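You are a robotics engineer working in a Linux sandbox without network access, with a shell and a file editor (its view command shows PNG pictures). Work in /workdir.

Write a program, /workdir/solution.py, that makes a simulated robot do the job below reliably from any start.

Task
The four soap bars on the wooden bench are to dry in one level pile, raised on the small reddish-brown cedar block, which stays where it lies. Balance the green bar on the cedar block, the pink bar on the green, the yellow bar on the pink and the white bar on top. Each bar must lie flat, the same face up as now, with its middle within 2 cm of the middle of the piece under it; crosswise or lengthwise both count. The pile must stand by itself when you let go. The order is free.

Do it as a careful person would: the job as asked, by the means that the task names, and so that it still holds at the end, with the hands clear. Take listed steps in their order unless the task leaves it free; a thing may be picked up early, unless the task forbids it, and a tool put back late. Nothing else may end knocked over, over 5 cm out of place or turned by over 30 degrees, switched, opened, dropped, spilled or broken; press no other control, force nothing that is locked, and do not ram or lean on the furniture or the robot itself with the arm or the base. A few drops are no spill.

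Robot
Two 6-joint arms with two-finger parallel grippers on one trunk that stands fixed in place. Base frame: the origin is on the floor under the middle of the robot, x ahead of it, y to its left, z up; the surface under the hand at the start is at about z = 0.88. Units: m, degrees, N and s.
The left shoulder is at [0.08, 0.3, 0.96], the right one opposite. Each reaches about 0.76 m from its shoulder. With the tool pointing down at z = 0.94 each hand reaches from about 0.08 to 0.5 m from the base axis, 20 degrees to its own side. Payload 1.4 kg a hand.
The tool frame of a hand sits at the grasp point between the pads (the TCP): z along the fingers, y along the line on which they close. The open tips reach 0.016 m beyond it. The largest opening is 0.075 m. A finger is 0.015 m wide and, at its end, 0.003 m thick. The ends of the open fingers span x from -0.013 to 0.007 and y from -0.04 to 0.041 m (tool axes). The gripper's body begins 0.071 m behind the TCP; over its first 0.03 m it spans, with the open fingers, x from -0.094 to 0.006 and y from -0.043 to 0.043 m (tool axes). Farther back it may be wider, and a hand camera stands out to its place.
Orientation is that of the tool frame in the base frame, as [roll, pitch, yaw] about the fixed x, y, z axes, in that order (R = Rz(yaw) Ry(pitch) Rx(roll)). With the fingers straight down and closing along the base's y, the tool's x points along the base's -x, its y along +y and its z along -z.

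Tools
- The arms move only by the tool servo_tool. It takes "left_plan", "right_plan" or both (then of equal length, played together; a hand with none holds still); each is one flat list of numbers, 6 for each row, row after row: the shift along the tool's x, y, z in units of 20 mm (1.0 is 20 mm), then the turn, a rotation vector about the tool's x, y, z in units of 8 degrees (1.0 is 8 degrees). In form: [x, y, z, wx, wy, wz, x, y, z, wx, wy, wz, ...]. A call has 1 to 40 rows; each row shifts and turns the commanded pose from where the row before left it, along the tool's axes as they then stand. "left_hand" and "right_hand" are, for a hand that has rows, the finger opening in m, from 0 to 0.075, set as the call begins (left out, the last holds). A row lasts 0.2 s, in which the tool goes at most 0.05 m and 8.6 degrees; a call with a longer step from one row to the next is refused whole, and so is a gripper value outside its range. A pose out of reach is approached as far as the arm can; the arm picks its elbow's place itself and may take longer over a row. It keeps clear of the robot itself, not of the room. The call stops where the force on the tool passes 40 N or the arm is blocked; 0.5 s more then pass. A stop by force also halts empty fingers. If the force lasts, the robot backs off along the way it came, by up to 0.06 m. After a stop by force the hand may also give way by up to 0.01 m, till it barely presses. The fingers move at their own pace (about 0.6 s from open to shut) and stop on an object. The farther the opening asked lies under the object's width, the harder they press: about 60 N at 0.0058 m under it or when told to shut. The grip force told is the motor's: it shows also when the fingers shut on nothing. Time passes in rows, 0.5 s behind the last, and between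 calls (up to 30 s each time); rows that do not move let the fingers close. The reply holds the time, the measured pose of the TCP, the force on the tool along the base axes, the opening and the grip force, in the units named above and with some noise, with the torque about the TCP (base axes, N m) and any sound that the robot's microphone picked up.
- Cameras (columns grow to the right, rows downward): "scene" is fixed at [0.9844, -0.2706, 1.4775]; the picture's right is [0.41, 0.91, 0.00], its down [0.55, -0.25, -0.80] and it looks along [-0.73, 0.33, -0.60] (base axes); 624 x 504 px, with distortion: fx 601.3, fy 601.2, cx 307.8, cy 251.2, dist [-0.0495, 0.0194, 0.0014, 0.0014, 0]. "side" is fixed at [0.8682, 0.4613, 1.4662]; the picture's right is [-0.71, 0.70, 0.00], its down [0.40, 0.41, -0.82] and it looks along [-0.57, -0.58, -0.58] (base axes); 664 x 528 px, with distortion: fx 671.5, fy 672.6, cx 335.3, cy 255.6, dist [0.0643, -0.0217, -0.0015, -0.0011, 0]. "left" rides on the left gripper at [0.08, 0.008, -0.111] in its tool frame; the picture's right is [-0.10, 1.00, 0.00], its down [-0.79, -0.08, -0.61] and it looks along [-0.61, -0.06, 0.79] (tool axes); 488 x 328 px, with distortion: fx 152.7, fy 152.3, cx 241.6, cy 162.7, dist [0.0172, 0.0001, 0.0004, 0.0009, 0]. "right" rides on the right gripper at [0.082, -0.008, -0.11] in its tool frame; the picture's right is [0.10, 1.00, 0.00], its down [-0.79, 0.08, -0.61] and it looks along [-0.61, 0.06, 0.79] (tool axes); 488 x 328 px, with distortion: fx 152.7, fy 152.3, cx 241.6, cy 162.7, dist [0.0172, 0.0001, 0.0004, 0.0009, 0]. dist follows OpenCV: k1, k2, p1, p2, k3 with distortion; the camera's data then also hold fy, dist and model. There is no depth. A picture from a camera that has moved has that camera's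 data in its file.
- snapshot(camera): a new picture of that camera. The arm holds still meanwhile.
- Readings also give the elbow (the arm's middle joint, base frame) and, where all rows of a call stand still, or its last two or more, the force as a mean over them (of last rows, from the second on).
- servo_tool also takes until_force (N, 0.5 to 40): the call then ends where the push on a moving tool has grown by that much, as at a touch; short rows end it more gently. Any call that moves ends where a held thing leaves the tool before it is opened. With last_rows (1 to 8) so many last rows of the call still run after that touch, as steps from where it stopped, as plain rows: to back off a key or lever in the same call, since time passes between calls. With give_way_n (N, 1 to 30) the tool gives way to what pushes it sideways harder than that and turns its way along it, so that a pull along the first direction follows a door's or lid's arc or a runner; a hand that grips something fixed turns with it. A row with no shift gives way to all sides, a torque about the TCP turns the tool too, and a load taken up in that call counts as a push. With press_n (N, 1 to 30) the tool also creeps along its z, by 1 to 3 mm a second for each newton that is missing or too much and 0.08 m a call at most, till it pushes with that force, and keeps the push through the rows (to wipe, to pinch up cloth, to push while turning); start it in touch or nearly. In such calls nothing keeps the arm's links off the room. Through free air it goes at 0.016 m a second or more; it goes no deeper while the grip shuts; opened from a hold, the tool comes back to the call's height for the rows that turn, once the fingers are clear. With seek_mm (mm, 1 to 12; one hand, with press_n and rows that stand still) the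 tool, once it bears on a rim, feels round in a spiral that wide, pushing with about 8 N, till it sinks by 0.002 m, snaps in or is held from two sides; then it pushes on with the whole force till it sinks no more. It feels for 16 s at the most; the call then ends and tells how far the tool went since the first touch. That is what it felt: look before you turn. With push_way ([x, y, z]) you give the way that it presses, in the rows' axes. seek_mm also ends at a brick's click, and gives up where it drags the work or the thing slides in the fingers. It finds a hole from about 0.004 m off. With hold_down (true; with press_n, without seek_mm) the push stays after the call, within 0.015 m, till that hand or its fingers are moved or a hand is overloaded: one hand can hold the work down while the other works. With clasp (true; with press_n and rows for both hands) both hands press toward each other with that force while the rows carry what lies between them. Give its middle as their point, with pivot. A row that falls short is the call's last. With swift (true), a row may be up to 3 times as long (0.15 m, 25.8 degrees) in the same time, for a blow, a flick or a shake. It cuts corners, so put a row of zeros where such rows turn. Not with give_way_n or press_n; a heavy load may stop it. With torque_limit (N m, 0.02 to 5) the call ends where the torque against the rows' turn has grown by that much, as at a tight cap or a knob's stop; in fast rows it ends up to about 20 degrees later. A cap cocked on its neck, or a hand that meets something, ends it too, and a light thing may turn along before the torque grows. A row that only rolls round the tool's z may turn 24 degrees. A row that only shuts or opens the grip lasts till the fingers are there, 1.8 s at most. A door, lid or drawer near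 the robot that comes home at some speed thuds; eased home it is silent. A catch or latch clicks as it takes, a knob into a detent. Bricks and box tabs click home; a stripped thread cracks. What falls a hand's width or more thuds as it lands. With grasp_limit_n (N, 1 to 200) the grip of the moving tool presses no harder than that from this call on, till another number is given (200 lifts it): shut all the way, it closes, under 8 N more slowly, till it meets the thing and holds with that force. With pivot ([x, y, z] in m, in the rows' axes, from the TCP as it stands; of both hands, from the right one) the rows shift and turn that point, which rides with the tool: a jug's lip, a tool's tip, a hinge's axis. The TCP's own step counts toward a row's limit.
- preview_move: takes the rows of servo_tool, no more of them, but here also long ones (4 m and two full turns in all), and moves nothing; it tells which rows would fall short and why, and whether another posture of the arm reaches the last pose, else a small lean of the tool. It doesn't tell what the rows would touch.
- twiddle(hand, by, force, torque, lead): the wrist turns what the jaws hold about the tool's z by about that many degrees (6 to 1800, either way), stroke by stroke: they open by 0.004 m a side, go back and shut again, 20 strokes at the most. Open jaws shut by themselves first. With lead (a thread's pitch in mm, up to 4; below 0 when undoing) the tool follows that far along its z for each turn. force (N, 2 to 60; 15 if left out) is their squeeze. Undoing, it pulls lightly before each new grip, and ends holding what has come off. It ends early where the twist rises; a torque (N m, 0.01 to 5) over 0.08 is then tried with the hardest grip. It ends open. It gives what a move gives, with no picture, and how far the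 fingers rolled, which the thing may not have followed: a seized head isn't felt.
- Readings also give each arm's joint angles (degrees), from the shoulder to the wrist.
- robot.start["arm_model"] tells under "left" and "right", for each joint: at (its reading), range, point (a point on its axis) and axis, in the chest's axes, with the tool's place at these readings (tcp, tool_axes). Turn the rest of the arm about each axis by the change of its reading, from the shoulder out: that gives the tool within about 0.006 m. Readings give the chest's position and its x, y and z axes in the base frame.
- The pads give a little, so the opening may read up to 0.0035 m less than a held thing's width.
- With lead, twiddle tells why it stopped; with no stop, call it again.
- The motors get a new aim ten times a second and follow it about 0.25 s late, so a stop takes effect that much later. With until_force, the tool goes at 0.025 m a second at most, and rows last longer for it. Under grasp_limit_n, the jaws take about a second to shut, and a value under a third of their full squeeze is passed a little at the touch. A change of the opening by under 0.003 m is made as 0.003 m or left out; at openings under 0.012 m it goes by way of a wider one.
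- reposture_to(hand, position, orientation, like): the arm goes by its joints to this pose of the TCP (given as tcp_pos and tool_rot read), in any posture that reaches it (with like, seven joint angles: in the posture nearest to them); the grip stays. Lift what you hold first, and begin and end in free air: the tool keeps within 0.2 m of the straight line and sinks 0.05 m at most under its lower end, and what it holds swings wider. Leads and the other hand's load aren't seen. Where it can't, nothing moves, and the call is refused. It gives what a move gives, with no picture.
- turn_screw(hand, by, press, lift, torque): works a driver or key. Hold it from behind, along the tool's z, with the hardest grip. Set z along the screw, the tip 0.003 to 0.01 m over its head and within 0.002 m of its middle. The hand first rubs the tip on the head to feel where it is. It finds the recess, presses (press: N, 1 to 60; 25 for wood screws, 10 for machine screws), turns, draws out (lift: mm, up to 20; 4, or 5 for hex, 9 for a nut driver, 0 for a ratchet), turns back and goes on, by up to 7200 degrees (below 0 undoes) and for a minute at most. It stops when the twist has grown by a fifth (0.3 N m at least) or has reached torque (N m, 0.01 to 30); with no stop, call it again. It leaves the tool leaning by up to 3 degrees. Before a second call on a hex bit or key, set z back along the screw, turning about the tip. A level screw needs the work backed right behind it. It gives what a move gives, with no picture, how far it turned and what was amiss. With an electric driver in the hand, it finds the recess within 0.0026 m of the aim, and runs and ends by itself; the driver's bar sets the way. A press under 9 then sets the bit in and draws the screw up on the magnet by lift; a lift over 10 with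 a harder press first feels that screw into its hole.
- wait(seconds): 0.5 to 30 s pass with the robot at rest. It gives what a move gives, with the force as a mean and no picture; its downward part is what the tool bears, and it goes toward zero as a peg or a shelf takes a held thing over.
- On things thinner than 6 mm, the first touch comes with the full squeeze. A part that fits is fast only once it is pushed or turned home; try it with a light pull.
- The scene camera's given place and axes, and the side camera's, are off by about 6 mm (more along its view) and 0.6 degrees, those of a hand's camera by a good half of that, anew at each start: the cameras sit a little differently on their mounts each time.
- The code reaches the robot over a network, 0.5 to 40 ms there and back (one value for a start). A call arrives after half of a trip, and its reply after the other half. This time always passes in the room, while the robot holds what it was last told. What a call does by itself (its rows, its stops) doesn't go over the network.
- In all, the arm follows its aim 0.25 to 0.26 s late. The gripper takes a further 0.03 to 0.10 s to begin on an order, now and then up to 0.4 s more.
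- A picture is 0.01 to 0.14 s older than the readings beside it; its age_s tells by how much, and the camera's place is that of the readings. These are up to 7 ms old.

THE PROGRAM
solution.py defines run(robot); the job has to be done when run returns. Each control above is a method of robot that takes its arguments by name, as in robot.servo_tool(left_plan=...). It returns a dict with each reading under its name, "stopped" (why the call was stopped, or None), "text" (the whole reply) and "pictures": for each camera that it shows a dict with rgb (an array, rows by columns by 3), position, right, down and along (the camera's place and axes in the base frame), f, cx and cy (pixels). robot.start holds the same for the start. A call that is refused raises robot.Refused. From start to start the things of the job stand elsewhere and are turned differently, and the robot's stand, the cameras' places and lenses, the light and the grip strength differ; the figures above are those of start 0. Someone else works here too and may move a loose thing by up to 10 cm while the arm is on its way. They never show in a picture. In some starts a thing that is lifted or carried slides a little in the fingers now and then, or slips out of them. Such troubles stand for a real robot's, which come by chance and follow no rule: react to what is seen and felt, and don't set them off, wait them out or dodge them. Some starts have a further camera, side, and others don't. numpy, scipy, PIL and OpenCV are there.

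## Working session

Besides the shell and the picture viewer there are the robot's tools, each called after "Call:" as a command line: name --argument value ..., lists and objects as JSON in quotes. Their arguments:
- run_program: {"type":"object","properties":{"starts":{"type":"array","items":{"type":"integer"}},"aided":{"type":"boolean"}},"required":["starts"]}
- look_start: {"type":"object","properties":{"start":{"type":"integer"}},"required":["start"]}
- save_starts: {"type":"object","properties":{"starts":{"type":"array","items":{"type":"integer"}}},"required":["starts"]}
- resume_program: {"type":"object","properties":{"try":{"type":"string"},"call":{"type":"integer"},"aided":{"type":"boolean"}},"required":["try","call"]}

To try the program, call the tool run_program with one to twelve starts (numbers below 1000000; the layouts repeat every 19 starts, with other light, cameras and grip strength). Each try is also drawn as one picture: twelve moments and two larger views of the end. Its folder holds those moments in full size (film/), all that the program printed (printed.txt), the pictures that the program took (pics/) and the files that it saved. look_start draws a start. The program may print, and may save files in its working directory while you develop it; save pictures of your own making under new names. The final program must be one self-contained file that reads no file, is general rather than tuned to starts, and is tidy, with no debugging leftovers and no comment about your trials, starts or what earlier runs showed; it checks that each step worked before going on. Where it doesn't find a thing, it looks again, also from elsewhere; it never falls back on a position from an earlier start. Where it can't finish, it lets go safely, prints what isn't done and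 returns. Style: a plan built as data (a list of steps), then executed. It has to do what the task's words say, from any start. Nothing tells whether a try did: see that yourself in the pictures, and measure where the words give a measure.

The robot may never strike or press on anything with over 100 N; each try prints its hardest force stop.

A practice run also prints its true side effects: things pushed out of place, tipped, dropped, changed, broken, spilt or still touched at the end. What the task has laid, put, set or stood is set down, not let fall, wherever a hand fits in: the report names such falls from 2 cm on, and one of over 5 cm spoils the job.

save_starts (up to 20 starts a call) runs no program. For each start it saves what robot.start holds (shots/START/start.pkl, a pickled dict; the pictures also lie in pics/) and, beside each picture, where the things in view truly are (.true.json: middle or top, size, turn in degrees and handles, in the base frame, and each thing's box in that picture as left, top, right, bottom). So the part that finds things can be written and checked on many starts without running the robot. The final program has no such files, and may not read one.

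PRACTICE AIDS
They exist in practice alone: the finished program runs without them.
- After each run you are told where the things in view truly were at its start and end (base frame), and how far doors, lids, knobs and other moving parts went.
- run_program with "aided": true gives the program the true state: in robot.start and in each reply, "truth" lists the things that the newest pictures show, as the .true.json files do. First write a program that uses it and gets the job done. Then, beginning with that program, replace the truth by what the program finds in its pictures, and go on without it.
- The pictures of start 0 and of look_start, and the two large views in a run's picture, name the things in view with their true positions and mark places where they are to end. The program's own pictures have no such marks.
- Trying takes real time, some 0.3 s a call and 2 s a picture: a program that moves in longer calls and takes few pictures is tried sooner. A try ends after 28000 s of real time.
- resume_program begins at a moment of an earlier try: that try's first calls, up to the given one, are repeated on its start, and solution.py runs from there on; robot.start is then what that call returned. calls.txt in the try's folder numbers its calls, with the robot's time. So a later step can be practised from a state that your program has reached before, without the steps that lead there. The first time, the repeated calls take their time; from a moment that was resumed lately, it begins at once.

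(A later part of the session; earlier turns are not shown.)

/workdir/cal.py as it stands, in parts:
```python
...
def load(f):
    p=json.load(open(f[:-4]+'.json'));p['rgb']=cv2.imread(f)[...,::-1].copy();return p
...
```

```bash
cd /workdir; ls -la . src runs; cat src/a_geom.py
```

```text
.:
total 14392
drwxr-xr-x  7 agent agent    4096 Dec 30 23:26 .
drwxr-xr-x 22 root  root     4096 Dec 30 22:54 ..
-rw-r--r--  1 agent agent    1302 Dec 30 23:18 arm.py
-rw-r--r--  1 agent agent     654 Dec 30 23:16 c2.py
-rw-r--r--  1 agent agent    1610 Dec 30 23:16 c3.py
-rw-r--r--  1 agent agent     929 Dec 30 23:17 c4.py
-rw-r--r--  1 agent agent    1064 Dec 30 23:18 c5.py
-rw-r--r--  1 agent agent     395 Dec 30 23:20 c6.py
-rw-r--r--  1 agent agent     549 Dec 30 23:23 c7.py
-rw-r--r--  1 agent agent    2357 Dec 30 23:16 cal.py
-rw-r--r--  1 agent agent    1730 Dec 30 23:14 col.py
-rw-r--r--  1 agent agent     905 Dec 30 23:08 kin.py
-rw-r--r--  1 agent agent 1745159 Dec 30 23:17 m.png
-rw-r--r--  1 agent agent 1585902 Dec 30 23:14 m2.png
-rw-r--r--  1 agent agent     489 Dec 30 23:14 mont.py
-rw-r--r--  1 agent agent     897 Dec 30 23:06 ov.py
-rw-r--r--  1 agent agent 2994084 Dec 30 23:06 ov0.png
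-rw-r--r--  1 agent agent 2900845 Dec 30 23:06 ov12.png
-rw-r--r--  1 agent agent  539097 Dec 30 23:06 ov18.png
-rw-r--r--  1 agent agent 2902177 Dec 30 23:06 ov6.png
drwxr-xr-x  2 agent agent    4096 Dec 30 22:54 pics
-rw-r--r--  1 agent agent    2245 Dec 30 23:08 reach.py
-rw-r--r--  1 agent agent     747 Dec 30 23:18 reach2.py
drwxr-xr-x  7 agent agent    4096 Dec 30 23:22 runs
drwxr-xr-x 21 agent agent    4096 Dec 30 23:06 shots
-rw-r--r--  1 agent agent    1977 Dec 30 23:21 solution.py
drwxr-xr-x  2 agent agent    4096 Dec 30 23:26 src
drwxr-xr-x  3 agent agent    4096 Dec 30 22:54 start0
-rw-r--r--  1 agent agent     953 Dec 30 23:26 t_det.py
-rw-r--r--  1 agent agent     901 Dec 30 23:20 tips.py
-rw-r--r--  1 agent agent    2793 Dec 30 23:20 tips2.py
-rw-r--r--  1 agent agent    4727 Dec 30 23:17 vis.py
-rw-r--r--  1 agent agent 1938843 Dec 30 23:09 z.png
-rw-r--r--  1 agent agent     493 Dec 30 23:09 z.py

runs:
total 28
drwxr-xr-x 7 agent agent 4096 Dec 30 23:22 .
drwxr-xr-x 7 agent agent 4096 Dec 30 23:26 ..
drwxr-xr-x 4 agent agent 4096 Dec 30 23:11 002_start0
drwxr-xr-x 4 agent agent 4096 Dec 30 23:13 003_start0
drwxr-xr-x 4 agent agent 4096 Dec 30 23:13 003_start19
drwxr-xr-x 4 agent agent 4096 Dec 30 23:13 003_start38
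drwxr-xr-x 4 agent agent 4096 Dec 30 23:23 004_start0

src:
total 32
drwxr-xr-x 2 agent agent  4096 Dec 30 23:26 .
drwxr-xr-x 7 agent agent  4096 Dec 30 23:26 ..
-rw-r--r-- 1 agent agent  5962 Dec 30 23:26 a_geom.py
-rw-r--r-- 1 agent agent 13226 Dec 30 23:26 b_see.py
"""Pile four soap bars on the cedar block.

The hand readings are off by some degrees, so one filter fits the pieces, the
cameras and the arms' joint offsets to the outlines that the cameras see.  A plan
is a list of moves, each taking one bar with one grip to one place; it is made
anew from the pictures whenever a move has ended otherwise than planned.
"""
import copy
import functools
import itertools
from dataclasses import dataclass

import cv2
import numpy as np
from numpy.linalg import inv, norm
from scipy.spatial.transform import Rotation

BENCH = 0.88
BLOCK = "cedar"
BARS = ("green", "pink", "yellow", "white")
PIECES = (BLOCK,) + BARS
HALF = {name: np.array([0.040, 0.026, 0.013]) for name in BARS}
HALF[BLOCK] = np.array([0.030, 0.018, 0.008])
ROUNDING = {name: 0.003 if name == BLOCK else 0.010 for name in PIECES}
HANDS = {"left": 1, "right": -1}
WIDE_OPEN = 0.075
DEG = np.pi / 180


class Setback(Exception):
    """A step did not go as planned."""


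# ---------------------------------------------------------------- geometry

def frame(rotation=np.eye(3), origin=(0, 0, 0)):
    pose = np.eye(4)
    pose[:3, :3], pose[:3, 3] = rotation, origin
    return pose


def shift(x=0.0, y=0.0, z=0.0):
    return frame(origin=(x, y, z))


def twist(step):
    return frame(Rotation.from_rotvec(step[3:]).as_matrix(), step[:3])


def untwist(pose):
    return np.r_[pose[:3, 3], Rotation.from_matrix(pose[:3, :3]).as_rotvec()]


def rot_x(angle):
    c, s = np.cos(angle), np.sin(angle)
    return np.array([[1, 0, 0], [0, c, -s], [0, s, c]])


def rot_y(angle):
    c, s = np.cos(angle), np.sin(angle)
    return np.array([[c, 0, s], [0, 1, 0], [-s, 0, c]])


def rot_z(angle):
    c, s = np.cos(angle), np.sin(angle)
    return np.array([[c, -s, 0], [s, c, 0], [0, 0, 1]])


def carry(pose, points):
    return points @ pose[:3, :3].T + pose[:3, 3]


def local(pose, points):
    return (points - pose[:3, 3]) @ pose[:3, :3]


def yaw_of(pose):
    return np.arctan2(pose[1, 0], pose[0, 0])


def slant_of(pose):
    return np.arccos(min(1.0, abs(pose[2, 2])))


def apart(one, other):
    return norm(one[:2, 3] - other[:2, 3])


def lying(name, x, y, yaw, floor=BENCH):
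    return frame(rot_z(yaw), (x, y, floor + HALF[name][2]))


def top_of(name, pose):
    return pose[2, 3] + HALF[name][2]


def box(xs, ys, zs):
    return np.array(list(itertools.product(xs, ys, zs)), float)


def distance_to(name, pose, points):
    """Signed distance of points from a piece, which is a rounded box."""
    beyond = np.abs(local(pose, points)) - HALF[name] + ROUNDING[name]
    return norm(np.maximum(beyond, 0), axis=-1) + np.minimum(beyond.max(-1), 0) - ROUNDING[name]


# ---------------------------------------------------------------- the arms

UPPER_ARM, FOREARM, WRIST_LINK = 0.264, 0.2522, 0.074
SHOULDER_OUT, ELBOW_STRAIGHT = 0.02, 13.76 * DEG
WRIST_IN_TOOL = np.array([-0.044, 0, -0.1663])
JOINT_LOW = np.array([-100, -60, 26, -82, -75, -112]) * DEG
JOINT_HIGH = np.array([100, 112, 150, 82, 75, 112]) * DEG
JOINT_PLAY = np.array([0.2, 0.65, 0.48, 0.4, 0.2, 0.3]) * DEG
# Cuts across a finger: z, x from, x to, thickness.
FINGER = ((0.016, -0.008, 0.006, 0.003), (0.008, -0.014, 0.007, 0.004),
          (-0.003, -0.021, 0.007, 0.005), (-0.015, -0.029, 0.007, 0.008),
          (-0.027, -0.035, 0.007, 0.013), (-0.041, -0.045, 0.007, 0.019),
          (-0.055, -0.055, 0.007, 0.026))
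PALM = box(np.linspace(-0.094, 0.007, 5), np.linspace(-0.07, 0.07, 7), (-0.055, -0.085))
RACKS = box((-0.094, -0.065), (-0.095, 0.095), (-0.06, -0.08))
CAMERA = box((-0.013, 0.013), (-0.02, 0, 0.02), (-0.013, 0, 0.013)) @ rot_y(38 * DEG) + (0.087, 0, -0.12)
STALK = box(np.linspace(0, 0.07, 5), (-0.012, 0.012), (-0.11, -0.13))


def arm_base(hand):
    return np.array([0.06, 0.3 * HANDS[hand], 0.96])


def chain(hand, q):
    """The tool's pose, and a point on each joint's axis with that axis."""
    swing = rot_z(q[0])
    pitched = swing @ rot_y(q[1] + q[2] + q[3])
    tool = pitched @ rot_x(q[4]) @ rot_z(q[5])
    shoulder = arm_base(hand) + SHOULDER_OUT * swing[:, 0]
    elbow = shoulder + UPPER_ARM * swing @ rot_y(q[1])[:, 2]
    bend = elbow + FOREARM * swing @ rot_y(q[1] + q[2] - ELBOW_STRAIGHT)[:, 2]
    wrist = bend + WRIST_LINK * pitched[:, 2]
    points = np.array([arm_base(hand), shoulder, elbow, bend, wrist, wrist])
    axes = np.array([swing[:, 2], *[swing[:, 1]] * 3, pitched[:, 0], tool[:, 2]])
    return frame(tool, wrist - tool @ WRIST_IN_TOOL), points, axes


def forward(hand, q):
    return chain(hand, q)[0]


def inverse(hand, tool):
    """Joint angles for a tool pose; beyond reach the elbow comes out straight."""
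    wrist = carry(tool, WRIST_IN_TOOL) - arm_base(hand)
    swing = np.arctan2(wrist[1], wrist[0])
    axes = rot_z(-swing) @ tool[:3, :3]
    pitch = np.arctan2(axes[0, 2], axes[2, 2]) % (2 * np.pi)
    out = np.hypot(wrist[0], wrist[1]) - SHOULDER_OUT - WRIST_LINK * np.sin(pitch)
    up = wrist[2] - WRIST_LINK * np.cos(pitch)
    cosine = (out ** 2 + up ** 2 - UPPER_ARM ** 2 - FOREARM ** 2) / (2 * UPPER_ARM * FOREARM)
    bend = np.arccos(min(1.0, max(-1.0, cosine)))
    shoulder = np.arctan2(out, up) - np.arctan2(FOREARM * np.sin(bend), UPPER_ARM + FOREARM * np.cos(bend))
    elbow = bend + ELBOW_STRAIGHT
    return np.array([swing, shoulder, elbow, pitch - shoulder - elbow,
                     np.arcsin(-axes[1, 2]), np.arctan2(axes[1, 0], axes[1, 1])])


def finger_points(opening, side):
    return np.vstack([box(np.linspace(x0, x1, 3), side * (opening / 2 + np.array([0, thick])), (z,))
                      for z, x0, x1, thick in FINGER])


@functools.lru_cache(maxsize=None)
def hand_points(opening):
    return np.vstack([finger_points(opening, 1), finger_points(opening, -1), PALM, RACKS, CAMERA, STALK])


def pointing(yaw, tilt, lean=0.0):
    """Tool axes: down, the tips swung forward by tilt and sideways by lean."""
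    return rot_z(yaw) @ rot_x(lean) @ rot_y(np.pi - tilt)
```

```bash
cd /workdir; cat src/b_see.py; cat t_det.py; cat mont.py
```

```text
# ---------------------------------------------------------------- pictures

def soft(value, width):
    return 0.5 + 0.5 * np.tanh(value / (2 * width))


class View:
    """One picture, with maps that tell how much each pixel looks like each piece."""

    def __init__(self, camera, picture):
        self.camera = camera
        self.focal = np.array([picture["f"], picture.get("fy", picture["f"])])
        self.centre = np.array([picture["cx"], picture["cy"]])
        self.lens = picture.get("dist", np.zeros(5))
        axes = np.array([picture["right"], picture["down"], picture["along"]]).T
        self.told = frame(Rotation.from_matrix(axes).as_matrix(), picture["position"])
        self.pose = self.told
        self.rgb = cv2.GaussianBlur(np.asarray(picture["rgb"], np.float32), (0, 0), 0.7)
        self.size = np.array(self.rgb.shape[1::-1])
        self.robot = np.zeros(self.rgb.shape[:2], np.float32)

        logs = np.log(self.rgb + 6)
        red, blue = logs[..., 0] - logs[..., 1], logs[..., 2] - logs[..., 1]
        magenta, warm, light = 0.86 * red + 0.51 * blue, 0.51 * red - 0.86 * blue, logs.mean(2)
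        wood = self.bench_pixels() & (np.abs(magenta) < 0.15) & (warm > 0.2) & (light > 3.8)
        if wood.sum() > 200:
            magenta, warm = magenta - np.median(magenta[wood]), warm - np.median(warm[wood]) + 0.43
        light = light - np.median(light[wood] if wood.sum() > 200 else light)
        self.tones = np.dstack([magenta, 0.7 * warm, 0.25 * light])
        lit, redness = soft(light + 1.7, 0.1), 0.86 * magenta + 0.51 * warm
        pinkness = magenta - 0.45 * warm
        self.likeness = {
            "green": soft(-magenta - 0.2, 0.04) * soft(-redness, 0.03) * lit,
            "yellow": soft(-magenta - 0.13, 0.03) * soft(redness - 0.02, 0.03) * soft(warm - 0.55, 0.06) * lit,
            "pink": soft(magenta - 0.16, 0.03) * soft(pinkness - 0.12, 0.03) * lit,
            "white": soft(0.28 - warm, 0.03) * soft(0.12 - np.abs(magenta), 0.02) * soft(light + 0.6, 0.08),
            BLOCK: soft(magenta - 0.1, 0.02) * soft(0.2 - pinkness, 0.03) * lit,
            "wood": soft(0.12 - np.abs(magenta), 0.02) * soft(warm - 0.22, 0.03) * lit}

    def bench_pixels(self):
        """Pixels that look at the bench before the robot."""
        columns, rows = np.meshgrid(*((np.arange(n) - c) / f for n, c, f in zip(self.size, self.centre, self.focal)))
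        rays = np.dstack([columns, rows, np.ones_like(rows)]) @ self.told[:3, :3].T
        hits = self.told[:3, 3] + rays * ((BENCH - self.told[2, 3]) / np.minimum(rays[..., 2:], -1e-6))
        return (np.abs(hits[..., 0] - 0.55) < 0.18) & (np.abs(hits[..., 1]) < 0.45)

    def project(self, points):
        """Pixels of points, and whether they are in the picture."""
        seen = local(self.pose, points)
        flat = seen[..., :2] / np.maximum(seen[..., 2:], 1e-3)
        x, y = np.moveaxis(np.clip(flat, -4, 4), -1, 0)
        k1, k2, p1, p2, k3 = self.lens
        r2 = np.minimum(x * x + y * y, 4)
        gain = 1 + r2 * (k1 + r2 * (k2 + r2 * k3))
        pixels = np.stack([x * gain + 2 * p1 * x * y + p2 * (r2 + 2 * x * x),
                           y * gain + 2 * p2 * x * y + p1 * (r2 + 2 * y * y)], -1) * self.focal + self.centre
        return pixels, (seen[..., 2] > 0.01) & ((pixels > 1) & (pixels < self.size - 2)).all(-1)

    @staticmethod
    def sample(image, pixels):
        return cv2.remap(image, pixels.astype(np.float32), None, cv2.INTER_LINEAR, borderMode=cv2.BORDER_REPLICATE)

    def mark_robot(self, parts):
        """Mask out convex parts of the robot, each given by points."""
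        mask = np.zeros(self.robot.shape, np.uint8)
        for points in parts:
            if local(self.pose, points)[:, 2].min() > 0.005:
                cv2.fillConvexPoly(mask, cv2.convexHull(self.project(points)[0].round().astype(np.int32)), 1)
        self.robot = cv2.dilate(mask, np.ones((5, 5), np.uint8)).astype(np.float32)

    def metres_per_pixel(self, points, normals, tangents):
        here, across, along = (self.project(points + 1e-4 * step)[0] for step in (0, normals, tangents))
        across, along = across - here, along - here
        width = np.abs(across[:, 0] * along[:, 1] - across[:, 1] * along[:, 0]) / (norm(along, axis=1) + 1e-12)
        return 1e-4 / np.maximum(width, 1e-3)

    def profiles(self, points, normals, scale, reach):
        """Pixels on lines across an outline, in half-pixel steps from inside to outside."""
        steps = np.arange(-reach - 3, reach + 3.1, 0.5)
        return (steps, *self.project(points[:, None] + normals[:, None] * (scale[:, None] * steps)[..., None]))


def halfway(colours, steps, index):
    """Where each colour profile changes from inside to outside, near the given index."""
    window = colours[np.arange(len(index))[:, None], index[:, None] + np.arange(-4, 5)]
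    inside, outside = window[:, :1], window[:, -1:]
    share = ((window - outside) * (inside - outside)).sum(2) / (((inside - outside) ** 2).sum(2) + 1e-6)
    return steps[index - 4] + 0.5 * (np.clip(share, 0, 1).sum(1) - 0.5)


class Outline:
    """A piece's expected outline in a view, and how far off it the real edge lies."""
    COUNT = 64

    def __init__(self, view, name, pose, others):
        self.view, self.name = view, name
        eye = view.pose[:3, 3]
        self.points, self.normals = self.rim(eye, name, pose)
        self.scale = view.metres_per_pixel(self.points, self.normals, np.cross(self.normals, self.points - eye))
        pixels, self.open = view.project(self.points)
        self.open &= view.sample(view.robot, pixels[None])[0] < 0.5
        self.weight = np.minimum(1, norm(pixels - np.roll(pixels, 1, 0), axis=1) / 3)
        for other, other_pose in others.items():
            if other != name:
                self.open &= ~self.behind(eye, other, other_pose)

    def rim(self, eye, name, pose):
        core, radius, axes = HALF[name] - ROUNDING[name], ROUNDING[name], pose[:3, :3]
        distance = norm(pose[:3, 3] - eye)
        sight = (pose[:3, 3] - eye) / distance
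        across = np.linalg.svd(sight[None])[2][1]
        angles = np.linspace(0, 2 * np.pi, 145)[:, None]
        normals = ring = np.cos(angles) * across + np.sin(angles) * np.cross(sight, across)
        for _ in range(6):
            sine = np.minimum((np.abs(normals @ axes) @ core + radius) / distance, 0.95)[:, None]
            normals = np.sqrt(1 - sine ** 2) * ring - sine * sight
        points = carry(pose, np.sign(normals @ axes) * core) + radius * normals
        rays = (points - eye) / norm(points - eye, axis=1, keepdims=True)
        arc = np.r_[0, np.cumsum(norm(np.diff(rays, axis=0), axis=1))]
        even = (np.arange(self.COUNT) + 0.5) / self.COUNT * arc[-1]
        both = np.stack([np.interp(even, arc, column) for column in np.c_[points, normals].T], 1)
        return both[:, :3], both[:, 3:] / norm(both[:, 3:], axis=1, keepdims=True)

    def behind(self, eye, name, pose):
        """Which outline points another piece hides."""
        length = norm(self.points - eye, axis=1, keepdims=True)
        rays = (self.points - eye) / length
        depths = np.minimum(rays @ (pose[:3, 3] - eye)[:, None] + np.linspace(-0.045, 0.045, 13), length - 0.004)
        nearest = distance_to(name, pose, eye + rays[:, None] * depths[..., None]).min(1)
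        return nearest < self.scale

    def search(self, reach):
        """Offsets of the edge in pixels, where the piece's colour ends, and which were found."""
        steps, pixels, inside = self.view.profiles(self.points, self.normals, self.scale, reach)
        total = np.cumsum(self.view.sample(self.view.likeness[self.name], pixels), 1)
        drop = (2 * total[:, 6:-6] - total[:, :-12] - total[:, 12:]) / 6 * np.exp(-0.3 * (steps[6:-6] / reach) ** 2)
        rows, best = np.arange(self.COUNT), drop.argmax(1)
        free = self.view.sample(self.view.robot, pixels)[rows, best + 6] < 0.5
        found = self.open & free & (drop[rows, best] > 0.25) & inside[rows, best] & inside[rows, best + 12]
        return steps[best + 6] + 0.25, found

    def refine(self):
        """The same to a fraction of a pixel, for an outline that nearly fits."""
        steps, pixels, inside = self.view.profiles(self.points, self.normals, self.scale, 2)
        like, tones = self.view.sample(self.view.likeness[self.name], pixels), self.view.sample(self.view.tones, pixels)
        contrast = norm(tones[:, 7:-5] - tones[:, 5:-7], axis=2)
        within = np.maximum(like[:, 2:-10], like[:, :-12])
        rows, best = np.arange(self.COUNT), (contrast * (0.15 + within) * (1.2 - like[:, 10:-2])).argmax(1)
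        found = self.open & (contrast[rows, best] > 0.03) & (within[rows, best] > 0.3) & inside.all(1)
        return halfway(self.view.sample(self.view.rgb, pixels), steps, best + 6), found

    def measure(self, reach):
        return self.search(reach) if reach > 2 else self.refine()

    def grade(self):
        """How much of the outline is in sight, and the share of that which fits."""
        offsets, found = self.refine()
        return self.open.mean(), (found & (np.abs(offsets) < 1.2)).sum() / max(1, self.open.sum())

    def lever(self, pose):
        """Outward shift of the outline, in pixels, per small move of the given frame."""
        return np.c_[self.normals @ pose[:3, :3],
                     np.cross(self.points - pose[:3, 3], self.normals) @ pose[:3, :3]] / self.scale[:, None]

    def joint_lever(self, points, axes):
        return (np.cross(self.points[:, None] - points, self.normals[:, None]) * axes).sum(2) / self.scale[:, None]


def robust_step(levers, offsets, weights, prior, moved, reach):
    """A least-squares step that discounts stray edges, and the information after it."""
    step = np.zeros(len(prior))
    for slack in (2, 2, 1, 1, 1):
        spread = max(0.8, slack * reach / 3)
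        weight = weights / (1 + ((offsets - levers @ step) / spread) ** 2) ** 2 / spread ** 2
        information = prior + levers.T @ (levers * weight[:, None])
        step = np.linalg.solve(information, levers.T @ (weight * offsets) - prior @ moved)
    return step, information


BENCH_GRID = np.stack(np.meshgrid(np.arange(0.28, 0.78, 0.004), np.arange(-0.48, 0.48, 0.004), indexing="ij"), -1)


def top_view(view, image, height):
    """An image laid out over BENCH_GRID at a height, and where the view shows that."""
    pixels, inside = view.project(np.dstack([BENCH_GRID, np.full(BENCH_GRID.shape[:2], height)]))
    shown = (inside & (view.sample(view.robot, pixels) < 0.5)).astype(np.float32)
    return view.sample(image, pixels) * shown, shown


def colour_spots(view, name, height, count=4):
    """Places where a patch of about the piece's size has its colour."""
    likeness, _ = top_view(view, view.likeness[name], height)
    radius = 0.004 * np.hypot(*np.mgrid[-18:19, -18:19])
    middle, ring = radius < 0.85 * HALF[name][1], np.abs(radius - HALF[name][0] - 0.022) < 0.008
    response = cv2.filter2D(likeness, -1, (middle / middle.sum() - 0.7 * ring / ring.sum()).astype(np.float32))
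    response = cv2.GaussianBlur(response, (0, 0), 2)
    for _ in range(count):
        if response.max() > 0.2:
            spot = BENCH_GRID[np.unravel_index(response.argmax(), response.shape)]
            response[norm(BENCH_GRID - spot, axis=2) < 0.045] = 0
            yield spot


def fit_piece(view, name, pose, others, spread):
    """Move a piece alone till its outline fits."""
    prior = np.diag(np.asarray(spread, float) ** -2)
    start = pose
    for reach in (12, 9, 6, 4, 3, 2, 2):
        outline = Outline(view, name, pose, others)
        offsets, found = outline.measure(reach)
        step, _ = robust_step(outline.lever(pose)[found], offsets[found], outline.weight[found],
                              prior, untwist(inv(start) @ pose), reach)
        pose = pose @ twist(step)
    return pose


def merit(view, name, pose, others):
    """How well a pose explains the picture: the edges fit, and the colour fills it and ends there."""
    outline = Outline(view, name, pose, others)
    sight, fit = outline.grade()
    if sight < 0.45:
        return 0.0
    face = carry(pose, box(*(np.linspace(-0.7, 0.7, 5) * half for half in HALF[name][:2]), HALF[name][2:]))
    around = (outline.points + outline.normals * 4 * outline.scale[:, None])[outline.open]
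    pixels, inside = view.project(np.vstack([face, around]))
    like = view.sample(view.likeness[name], pixels[None])[0]
    shown = inside & (view.sample(view.robot, pixels[None])[0] < 0.5)
    filled = like[:25][shown[:25]].sum() / max(1, shown[:25].sum())
    return fit * min(1, filled / 0.7) * (1 - 0.5 * like[25:].mean()) * (0.8 + 0.2 * sight)


def detect(view, name, others, floor=BENCH):
    """The best pose of a piece lying flat anywhere in the view, with its merit."""
    best = (0.0, None)
    for x, y in colour_spots(view, name, floor + HALF[name][2]):
        for yaw in np.arange(4) * 45 * DEG:
            pose = fit_piece(view, name, lying(name, x, y, yaw, floor), others, (0.03, 0.03, 1e-5, 1e-4, 1e-4, 1))
            best = max(best, (merit(view, name, pose, others), pose), key=lambda entry: entry[0])
    return best
import sys,json,pickle,glob,time
exec(open('src/a_geom.py').read()+open('src/b_see.py').read())
def truth(s):
    t=json.load(open(f'shots/{s%19}/pics/000_scene.true.json'))['things']
    t=[o for o in t if o['name'] in('soap bar','cedar block')]
    return {n:frame(rot_z(o['yaw']*DEG),o['centre']) for n,o in zip(['green','cedar','pink','yellow','white'],t)}
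if __name__=='__main__':
  t0=time.time()
  for s in map(int,sys.argv[1:]):
    d=pickle.load(open(f'shots/{s}/start.pkl','rb'));T=truth(s);o=[]
    for c in('scene','side'):
        if c not in d['pictures']: continue
        v=View(c,d['pictures'][c])
        for n in PIECES:
            m,p=detect(v,n,{})
            e=999 if p is None else apart(p,T[n])*1e3
            ye=0 if p is None else ((yaw_of(p)-yaw_of(T[n]))/DEG+90)%180-90
            o.append('%s%.2f%s'%(n[0],m,'' if e<30 and abs(ye)<5 else '!(%d,%d)'%(e,ye)))
        o.append('|')
    print(s,*o)
  print(time.time()-t0)
import cv2,sys,numpy as np
def mont(ims,out,cols=4,size=None):
    ims=[cv2.imread(i) if isinstance(i,str) else i for i in ims]
    size=size or ims[0].shape[1::-1]
    ims=[cv2.resize(i,size,interpolation=cv2.INTER_AREA if i.shape[1]>size[0] else cv2.INTER_CUBIC) for i in ims]
    while len(ims)%cols: ims.append(ims[0]*0)
    cv2.imwrite(out,np.vstack([np.hstack(ims[k:k+cols]) for k in range(0,len(ims),cols)]))
if __name__=='__main__': mont(sys.argv[3:],sys.argv[1],int(sys.argv[2]))
```

```bash
cd /workdir; cat solution.py; cat tips2.py; cat reach.py; cat cal.py; python3 - <<'E'
import pickle
d=pickle.load(open('shots/0/start.pkl','rb'))
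for k,v in d.items():
    if k=='pictures':
        for c,p in v.items(): print(c,{a:(b if a!='rgb' else b.shape) for a,b in p.items()})
    else: print(k,str(v)[:600])
E
```

```text
import numpy as np, pickle, time
from scipy.spatial.transform import Rotation as Rot
def rot(yaw,tilt,lean=0):
    return Rot.from_euler('z',yaw,degrees=True).as_matrix()@Rot.from_euler('x',lean,degrees=True).as_matrix()@Rot.from_euler('y',180-tilt,degrees=True).as_matrix()
def pose(r,h):
    return np.array(r[h+'_tcp_pos']),Rot.from_euler('xyz',r[h+'_tool_rot'],degrees=True).as_matrix()
def rows(p0,R0,p1,R1,step=.025,turn=7,hold=2):
    w=Rot.from_matrix(R0.T@R1).as_rotvec()
    n=int(max(1,np.ceil(np.linalg.norm(p1-p0)/step),np.ceil(np.degrees(np.linalg.norm(w))/turn)))
    out=[];R=R0
    for i in range(n):
        out+=list(R.T@(p1-p0)/n/.02)+list(np.degrees(w)/n/8)
        R=R@Rot.from_rotvec(w/n).as_matrix()
    return [float(v) for v in out]+[0.]*6*hold


def run(robot):
    f=open('log.txt','w');np.set_printoptions(precision=1,suppress=True)
    cmd={h:pose(robot.start,h) for h in('left','right')}
    h='right'
    def go(p,R=None,step=.025,hold=2,**k):
        p=np.array(p,float);R=cmd[h][1] if R is None else R
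        r=robot.servo_tool(**{h+'_plan':rows(*cmd[h],p,R,step,hold=hold)},**k)
        d=p-cmd[h][0];cmd[h]=(p,R);m=pose(r,h)
        print(r['time'],d*1e3,'pos',m[0]*1e3,'err',(m[0]-p)*1e3,np.degrees(Rot.from_matrix(m[1]@R.T).as_rotvec()),r.get(h+'_mean force') or r[h+'_wrist_force'],r['stopped'] or '',file=f)
        return r
    def by(d,**k): return go(cmd[h][0]+np.array(d)*1e-3,**k)
    go([.31,-.3,1.0],rot(0,0))
    go([.56,-.2,.95],rot(10,35))
    by([0,0,0]);by([0,0,0],hold=6)
    for d in[(0,0,-3)]*4+[(0,0,3)]*4+[(0,3,0)]*3+[(0,-3,0)]*3+[(-3,0,0)]*3+[(3,0,0)]*3: by(d,hold=0)
    by([0,0,-20],hold=0,step=.004)
    r=by([0,0,-50],step=.002,hold=0,until_force=3);print(r['text'][:100],file=f)
    by([0,0,0])
    for d in[(0,0,-3)]*3+[(0,0,3)]*5: by(d,hold=0)
    by([0,0,30])
    r=by([150,0,0]);print([l for l in r['text'].splitlines() if not l.startswith(('left_','right_','chest'))],file=f)
    by([-50,0,0])
    f.close()
from cal import *
import pickle
from scipy.optimize import least_squares
class TV(View):
    def __init__(v,p,h):
        v.pic=p;v.h,v.w=328,488;v.rgb=p['rgb']
        v.im=cv2.GaussianBlur(p['rgb'].astype(np.float32),(0,0),.7)
        sg=1 if h=='left' else -1
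        al=np.array([-.08,-.008*sg,.104]);al/=np.linalg.norm(al)
        A=np.array([[-.1,1,0],[-.79,-.08,-.61],[-.61,-.06,.79]] if h=='left' else [[.1,1,0],[-.79,.08,-.61],[-.61,.06,.79]]).T
        v.axes=Rot.from_matrix(A).as_matrix();v.pos=np.array([.08,.008*sg,-.11])
    def ray(v,px):
        p=v.pic;K=np.array([[p['f'],0,p['cx']],[0,p['fy'],p['cy']],[0,0,1]])
        n=cv2.undistortPoints(np.array(px,float).reshape(-1,1,2),K,np.array(p['dist'],float))[:,0]
        return np.c_[n,np.ones(len(n))]@v.axes.T
def tips(v,guess):
    grey=v.im.mean(2);out=[]
    for u0,v0 in guess:
        u0,v0=int(u0),int(v0)
        W=grey[v0-12:v0+12,u0-14:u0+15]
        bg=np.median(W[:4]);fg=np.percentile(W[-3:],8)
        big=cv2.resize(W,None,fx=4,fy=4,interpolation=cv2.INTER_LINEAR)
        n,lab=cv2.connectedComponents((big<(bg+fg)/2).astype(np.uint8))
        k=np.bincount(lab[-8:][lab[-8:]>0]).argmax()
        ys,xs=np.nonzero(lab==k);top=ys.min()
        out.append([(xs[ys<top+10].mean()+.5)/4-.5+u0-14,top/4-.5+v0-12])
    return np.array(out)
if __name__=='__main__':
  TIP=np.array([[.006,-.0385,.015],[.006,.0385,.015]]);M=[]
  for s in range(19):
    d=pickle.load(open(f'shots/{s}/start.pkl','rb'))
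    for h in('left','right'):
        v=TV(d['pictures'][h],h);t=tips(v,v.project(TIP)[0])
        r=least_squares(lambda x:(v.project(TIP-x*1e-3)[0]-t).ravel(),np.zeros(3))
        if r.cost<.5: M.append(r.x@v.axes)
  M=np.array(M);print(len(M),np.median(M,0),M.mean(0),M.std(0),np.sort(M[:,2]))
  # outline of a clean picture
  for s,f in((0,'009'),(19,'009'),(38,'012')):
    v=TV(load(f'runs/003_start{s}/pics/{f}_right.png'),'right');t=tips(v,v.project(TIP)[0])
    x=least_squares(lambda x:(v.project(TIP-x*1e-3)[0]-t).ravel(),np.zeros(3)).x-v.axes@np.median(M,0)
    v.pos=v.pos+x*1e-3;g=v.im.mean(2);print(s,x@v.axes)
    for (u0,v0),sg in zip(t,(-1,1)):
        o=[];I=[]
        for dv in(2,5,10,15,20,30,45,60):
            row=g[int(v0+dv)];uu=int(u0+sg*dv*.2);th=(row[uu]+g[int(v0-6),int(u0)])/2
            e=[]
            for dr in(sg,-sg):
                k=uu
                while row[k]<th and abs(k-uu)<100:k+=dr
                e.append(k-dr*(row[k]-th)/(row[k]-row[k-dr]))
            r=v.ray([[e[0],int(v0+dv)],[e[1],int(v0+dv)]])
            o.append((v.pos+r[0]*(.006-v.pos[0])/r[0,0])[1:]*1e3);I.append((v.pos+r[1]*(sg*.0375-v.pos[1])/r[1,1])[[0,2]]*1e3)
        r=v.ray([[u0,v0]])[0]
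        print('  tip',(v.pos+r*(.006-v.pos[0])/r[0])[1:]*1e3,'outer yz',*o);print('     inner xz',*I)
import numpy as np, pickle, json
from scipy.spatial.transform import Rotation as Rot
L1,L2,E0=0.264,np.hypot(.245,.06),np.degrees(np.arctan2(.06,.245))
def ik(side,p,R):
    W=p-0.1663*R[:,2]-0.044*R[:,0]-np.array([.06,.3*side,.96])
    a=np.arctan2(W[1],W[0]);e=np.array([np.cos(a),np.sin(a),0]);n=np.array([-np.sin(a),np.cos(a),0])
    z=R[:,2];b=np.arcsin(z@n);u=(z-(z@n)*n)/np.cos(b)
    P=W-.074*u-.02*e;d=np.linalg.norm(P)
    c=(d*d-L1*L1-L2*L2)/(2*L1*L2)
    el=np.arccos(np.clip(c,-1,1))
    j2=np.degrees(np.arctan2(P@e,P[2])-np.arctan2(L2*np.sin(el),L1+L2*np.cos(el)))
    j4=np.degrees(el)+E0
    j5=np.degrees(np.arctan2(u@e,u[2]))%360-j2-j4
    x0=np.cross(n,u)
    j7=np.degrees(np.arctan2(np.cross(x0,R[:,0])@z,x0@R[:,0]))
    return d,np.array([np.degrees(a),j2,j4,j5,np.degrees(b),j7])
def rot(yaw,tilt,lean=0):
    return Rot.from_euler('z',yaw,degrees=True).as_matrix()@Rot.from_euler('x',lean,degrees=True).as_matrix()@Rot.from_euler('y',180-tilt,degrees=True).as_matrix()
def ok(side,p,R,D=.506):
    d,q=ik(side,p,R)
    return d<D and abs(q[3])<85 and abs(q[5])<113 and q[1]<115 and q[2]<170
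if __name__=='__main__':
  print(ik(1,np.array([.3076,.3027,.8862]),rot(0,0)))
  for s in range(19):
    t=json.load(open(f'shots/{s}/pics/000_scene.true.json'))['things']
    bars=[o for o in t if o['name']=='soap bar'];blk=[o for o in t if o['name']=='cedar block'][0]
    print(s,'block',blk['centre'][:2],blk['yaw'])
    for k,o in enumerate(bars):
        out=[]
        for side in(1,-1):
            best=None
            for lean in (0,5,-5,10,-10,15,-15,20,-20,25,-25,30,-30):
              for tilt in sorted(range(-20,50,5),key=abs):
                for fl in(0,180):
                    yaw=(o['yaw']+fl+180)%360-180
                    if ok(side,np.array(o['centre'][:2]+[.899]),rot(yaw,tilt,lean)):
                        best=best or (yaw,tilt,lean)
            pl=None
            for tilt in range(0,60,5):
                ys=[y for y in range(-180,180,10) if ok(side,np.array(blk['centre'][:2]+[.915+.026*k+.01]),rot(y,tilt))]
                if ys: pl=(tilt,ys[0],ys[-1]);break
            out.append(f"{'L' if side>0 else 'R'} pick {best} place {pl}")
        print('   ',k,o['centre'][:2],' | '.join(out))
import vis,json,glob,sys,re
from vis import *
from mont import mont
np.set_printoptions(precision=1,suppress=True,linewidth=200)
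def load(f):
    p=json.load(open(f[:-4]+'.json'));p['rgb']=cv2.imread(f)[...,::-1].copy();return p
def truth(s):
    t=json.load(open(f'shots/{s%19}/pics/000_scene.true.json'))['things']
    t=[o for o in t if o['name'] in('soap bar','cedar block')]
    return {n:(np.array(o['centre']),yawed(np.radians(o['yaw']))) for n,o in zip(['green','cedar','pink','yellow','white'],t)}
def fitcam(v,objs,pivot,sp,sr):
    tot=np.zeros(6);pivot=pivot.copy();A0=v.axes.copy();P0=pivot.copy()
    for reach in(16,16,10,6,4,2,2,2,2):
        J=[];r=[];nm=[]
        for name,(c,R) in objs.items():
            if not v.project(c)[1]: continue
            X,n,off,mpp,g=edges(v,name,c,R,reach)
            J.append((-np.c_[n,np.cross(X-pivot,n)]/mpp[:,None])[g]);r.append(off[g]);nm+=[name]*g.sum()
        J=np.vstack(J);r=np.concatenate(r);x=np.zeros(6);W=np.diag(1/np.array([sp]*3+[sr]*3)**2)
        for it in range(6):
            sc=max(.6,reach/4*(2 if it<2 else 1))
            w=1/(1+((r-J@x)/sc)**2)**2/sc**2/4
            H=J.T@(J*w[:,None])+W
            x=np.linalg.solve(H,J.T@(w*r)-W@tot)
        tot+=x;Q=spin(x[3:]);v.pos=pivot+Q@(v.pos-pivot)+x[:3];v.axes=Q@v.axes;pivot+=x[:3]
    e=r-J@x;nm=np.array(nm)
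    return pivot-P0,Rot.from_matrix(v.axes@A0.T).as_rotvec(),np.sqrt(np.diag(np.linalg.inv(H))),{str(n):(int((abs(e[nm==n])<1).sum()),round(float(np.median(e[nm==n])),2)) for n in dict.fromkeys(nm)}
CAM={'left':[.08,.008,-.111],'right':[.082,-.008,-.11]}
def toolpose(v,h):
    A=np.array([[-.1,1,0],[-.79,-.08,-.61],[-.61,-.06,.79]] if h=='left' else [[.1,1,0],[-.79,.08,-.61],[-.61,.06,.79]]).T
    R=v.axes@Rot.from_matrix(A).as_matrix().T
    return v.pos-R@CAM[h],R
if __name__=='__main__':
  vis.MODE[0]=int(sys.argv[1]);ims=[]
  for s in(0,19,38):
    for f in sorted(glob.glob(f'runs/003_start{s}/pics/*.png')):
        h=f.split('_')[-1][:-4]
        if h not in CAM or '/000_' in f: continue
        v=View(load(f));p,R=toolpose(v,h)
        dp,dr,sd,st=fitcam(v,truth(s),p,.01,.1)
        print(s,f[-13:-4],dp*1e3,np.degrees(dr),'tool',R.T@dp*1e3,np.degrees(R.T@dr),' '.join(f'{k[0]}{a}/{b}' for k,(a,b) in st.items()))
        if s==0: ims.append(draw(v,truth(s))[:450,150:826])
  mont(ims[:9],'m.png',3)
stopped None
text time: 0.0
left_tcp_pos: [0.3076, 0.3027, 0.8862]
left_tool_rot: [179.6, 0.5, 180.0]
left_wrist_force: [0.5, 0.2, -0.8]
left_ft_torque: [0.03, 0.01, -0.01]
left_width: 0.0749
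left_grasp_force: 0.0
left_joint angles: [-0.3, 7.8, 0.0, 118.1, 53.7, 90.3, -0.4]
left_elbow: [0.1159, 0.3, 1.2221]
right_tcp_pos: [0.3078, -0.3004, 0.8843]
right_tool_rot: [179.7, 0.5, -179.9]
right_wrist_force: [-0.3, 0.1, 0.6]
right_ft_torque: [0.01, 0.04, -0.01]
right_width: 0.0749
right_grasp_force: 0.1
right_joint angles: [-0.3, 8.0, 0.0, 118.2, 53.3, 89.7, -0.3]
right_elbow: [0.117, -0.2999, 1.221]
chest position: 
time 0.0
left_tcp_pos [0.3076, 0.3027, 0.8862]
left_tool_rot [179.6, 0.5, 180.0]
left_wrist_force [0.5, 0.2, -0.8]
left_ft_torque [0.03, 0.01, -0.01]
left_width 0.0749
left_grasp_force 0.0
left_joint angles [-0.3, 7.8, 0.0, 118.1, 53.7, 90.3, -0.4]
left_elbow [0.1159, 0.3, 1.2221]
right_tcp_pos [0.3078, -0.3004, 0.8843]
right_tool_rot [179.7, 0.5, -179.9]
right_wrist_force [-0.3, 0.1, 0.6]
right_ft_torque [0.01, 0.04, -0.01]
right_width 0.0749
right_grasp_force 0.1
right_joint angles [-0.3, 8.0, 0.0, 118.2, 53.3, 89.7, -0.3]
right_elbow [0.117, -0.2999, 1.221]
chest position [0.0, 0.0001, 0.96]
chest axes [[1.0, 0.0, 0.0], [0.0, 1.0, 0.0], [0.0, 0.0, 1.0]]
scene {'position': array([ 0.9844, -0.2706,  1.4775]), 'right': array([0.4095, 0.9123, 0.    ]), 'down': array([ 0.5483, -0.2461, -0.7992]), 'along': array([-0.7291,  0.3273, -0.601 ]), 'f': 601.3, 'cx': 307.8, 'cy': 251.2, 'fy': 601.2, 'dist': array([-0.0495,  0.0194,  0.0014,  0.0014,  0.    ]), 'model': 'radial', 'age_s': 0.029, 'rgb': (504, 624, 3)}
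right {'position': array([ 0.2248, -0.3102,  0.9919]), 'right': array([-0.0988,  0.9951,  0.0037]), 'down': array([0.7819, 0.0753, 0.6188]), 'along': array([ 0.6155,  0.064 , -0.7856]), 'f': 152.7, 'cx': 241.6, 'cy': 162.7, 'fy': 152.3, 'dist': array([0.0172, 0.0001, 0.0004, 0.0009, 0.    ]), 'model': 'radial', 'age_s': 0.031, 'rgb': (328, 488, 3)}
left {'position': array([0.2264, 0.3105, 0.9953]), 'right': array([0.098 , 0.9951, 0.0064]), 'down': array([ 0.782, -0.081,  0.618]), 'along': array([ 0.6156, -0.0556, -0.7861]), 'f': 152.7, 'cx': 241.6, 'cy': 162.7, 'fy': 152.3, 'dist': array([0.0172, 0.0001, 0.0004, 0.0009, 0.    ]), 'model': 'radial', 'age_s': 0.03, 'rgb': (328, 488, 3)}
side {'position': array([0.8682, 0.4613, 1.4662]), 'right': array([-0.7114,  0.7028,  0.    ]), 'down': array([ 0.4045,  0.4094, -0.8178]), 'along': array([-0.5748, -0.5817, -0.5755]), 'f': 671.5, 'cx': 335.3, 'cy': 255.6, 'fy': 672.6, 'dist': array([ 0.0643, -0.0217, -0.0015, -0.0011,  0.    ]), 'model': 'radial', 'age_s': 0.055, 'rgb': (528, 664, 3)}
arm_model {'left': {'at': [-0.31, 7.75, 0.0, 118.07, 53.69, 90.35, -0.35], 'range': [[-148.0, 173.0], [-88.0, 118.0], [0.0, 0.0], [2.0, 175.0], [-88.0, 88.0], [2.0, 178.0], [-118.0, 118.0]], 'point': [[0.06, 0.3, -0.0409], [0.08, 0.3001, 0.0], [0.08, 0.3001, 0.0], [0.1156, 0.3003, 0.2616], [0.3494, 0.3015, 0.1668], [0.3895, 0.3018, 0.0932], [0.3503, 0.3018, 0.0575]], 'axis': [[0.0, 0.0, -1.0], [-0.0054, 1.0, 0.0], [0.0, 0.0, 0.0], [-0.0054, 1.0, 0.0], [-0.0054, 1.0, 0.0], [1.0, 0.0054, 0.0085], [-0.0085, -0.0061, 0.9999]], 'slides': [False, False, False, False, False, False, False], 'tcp': [0.3074, 0.30
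```

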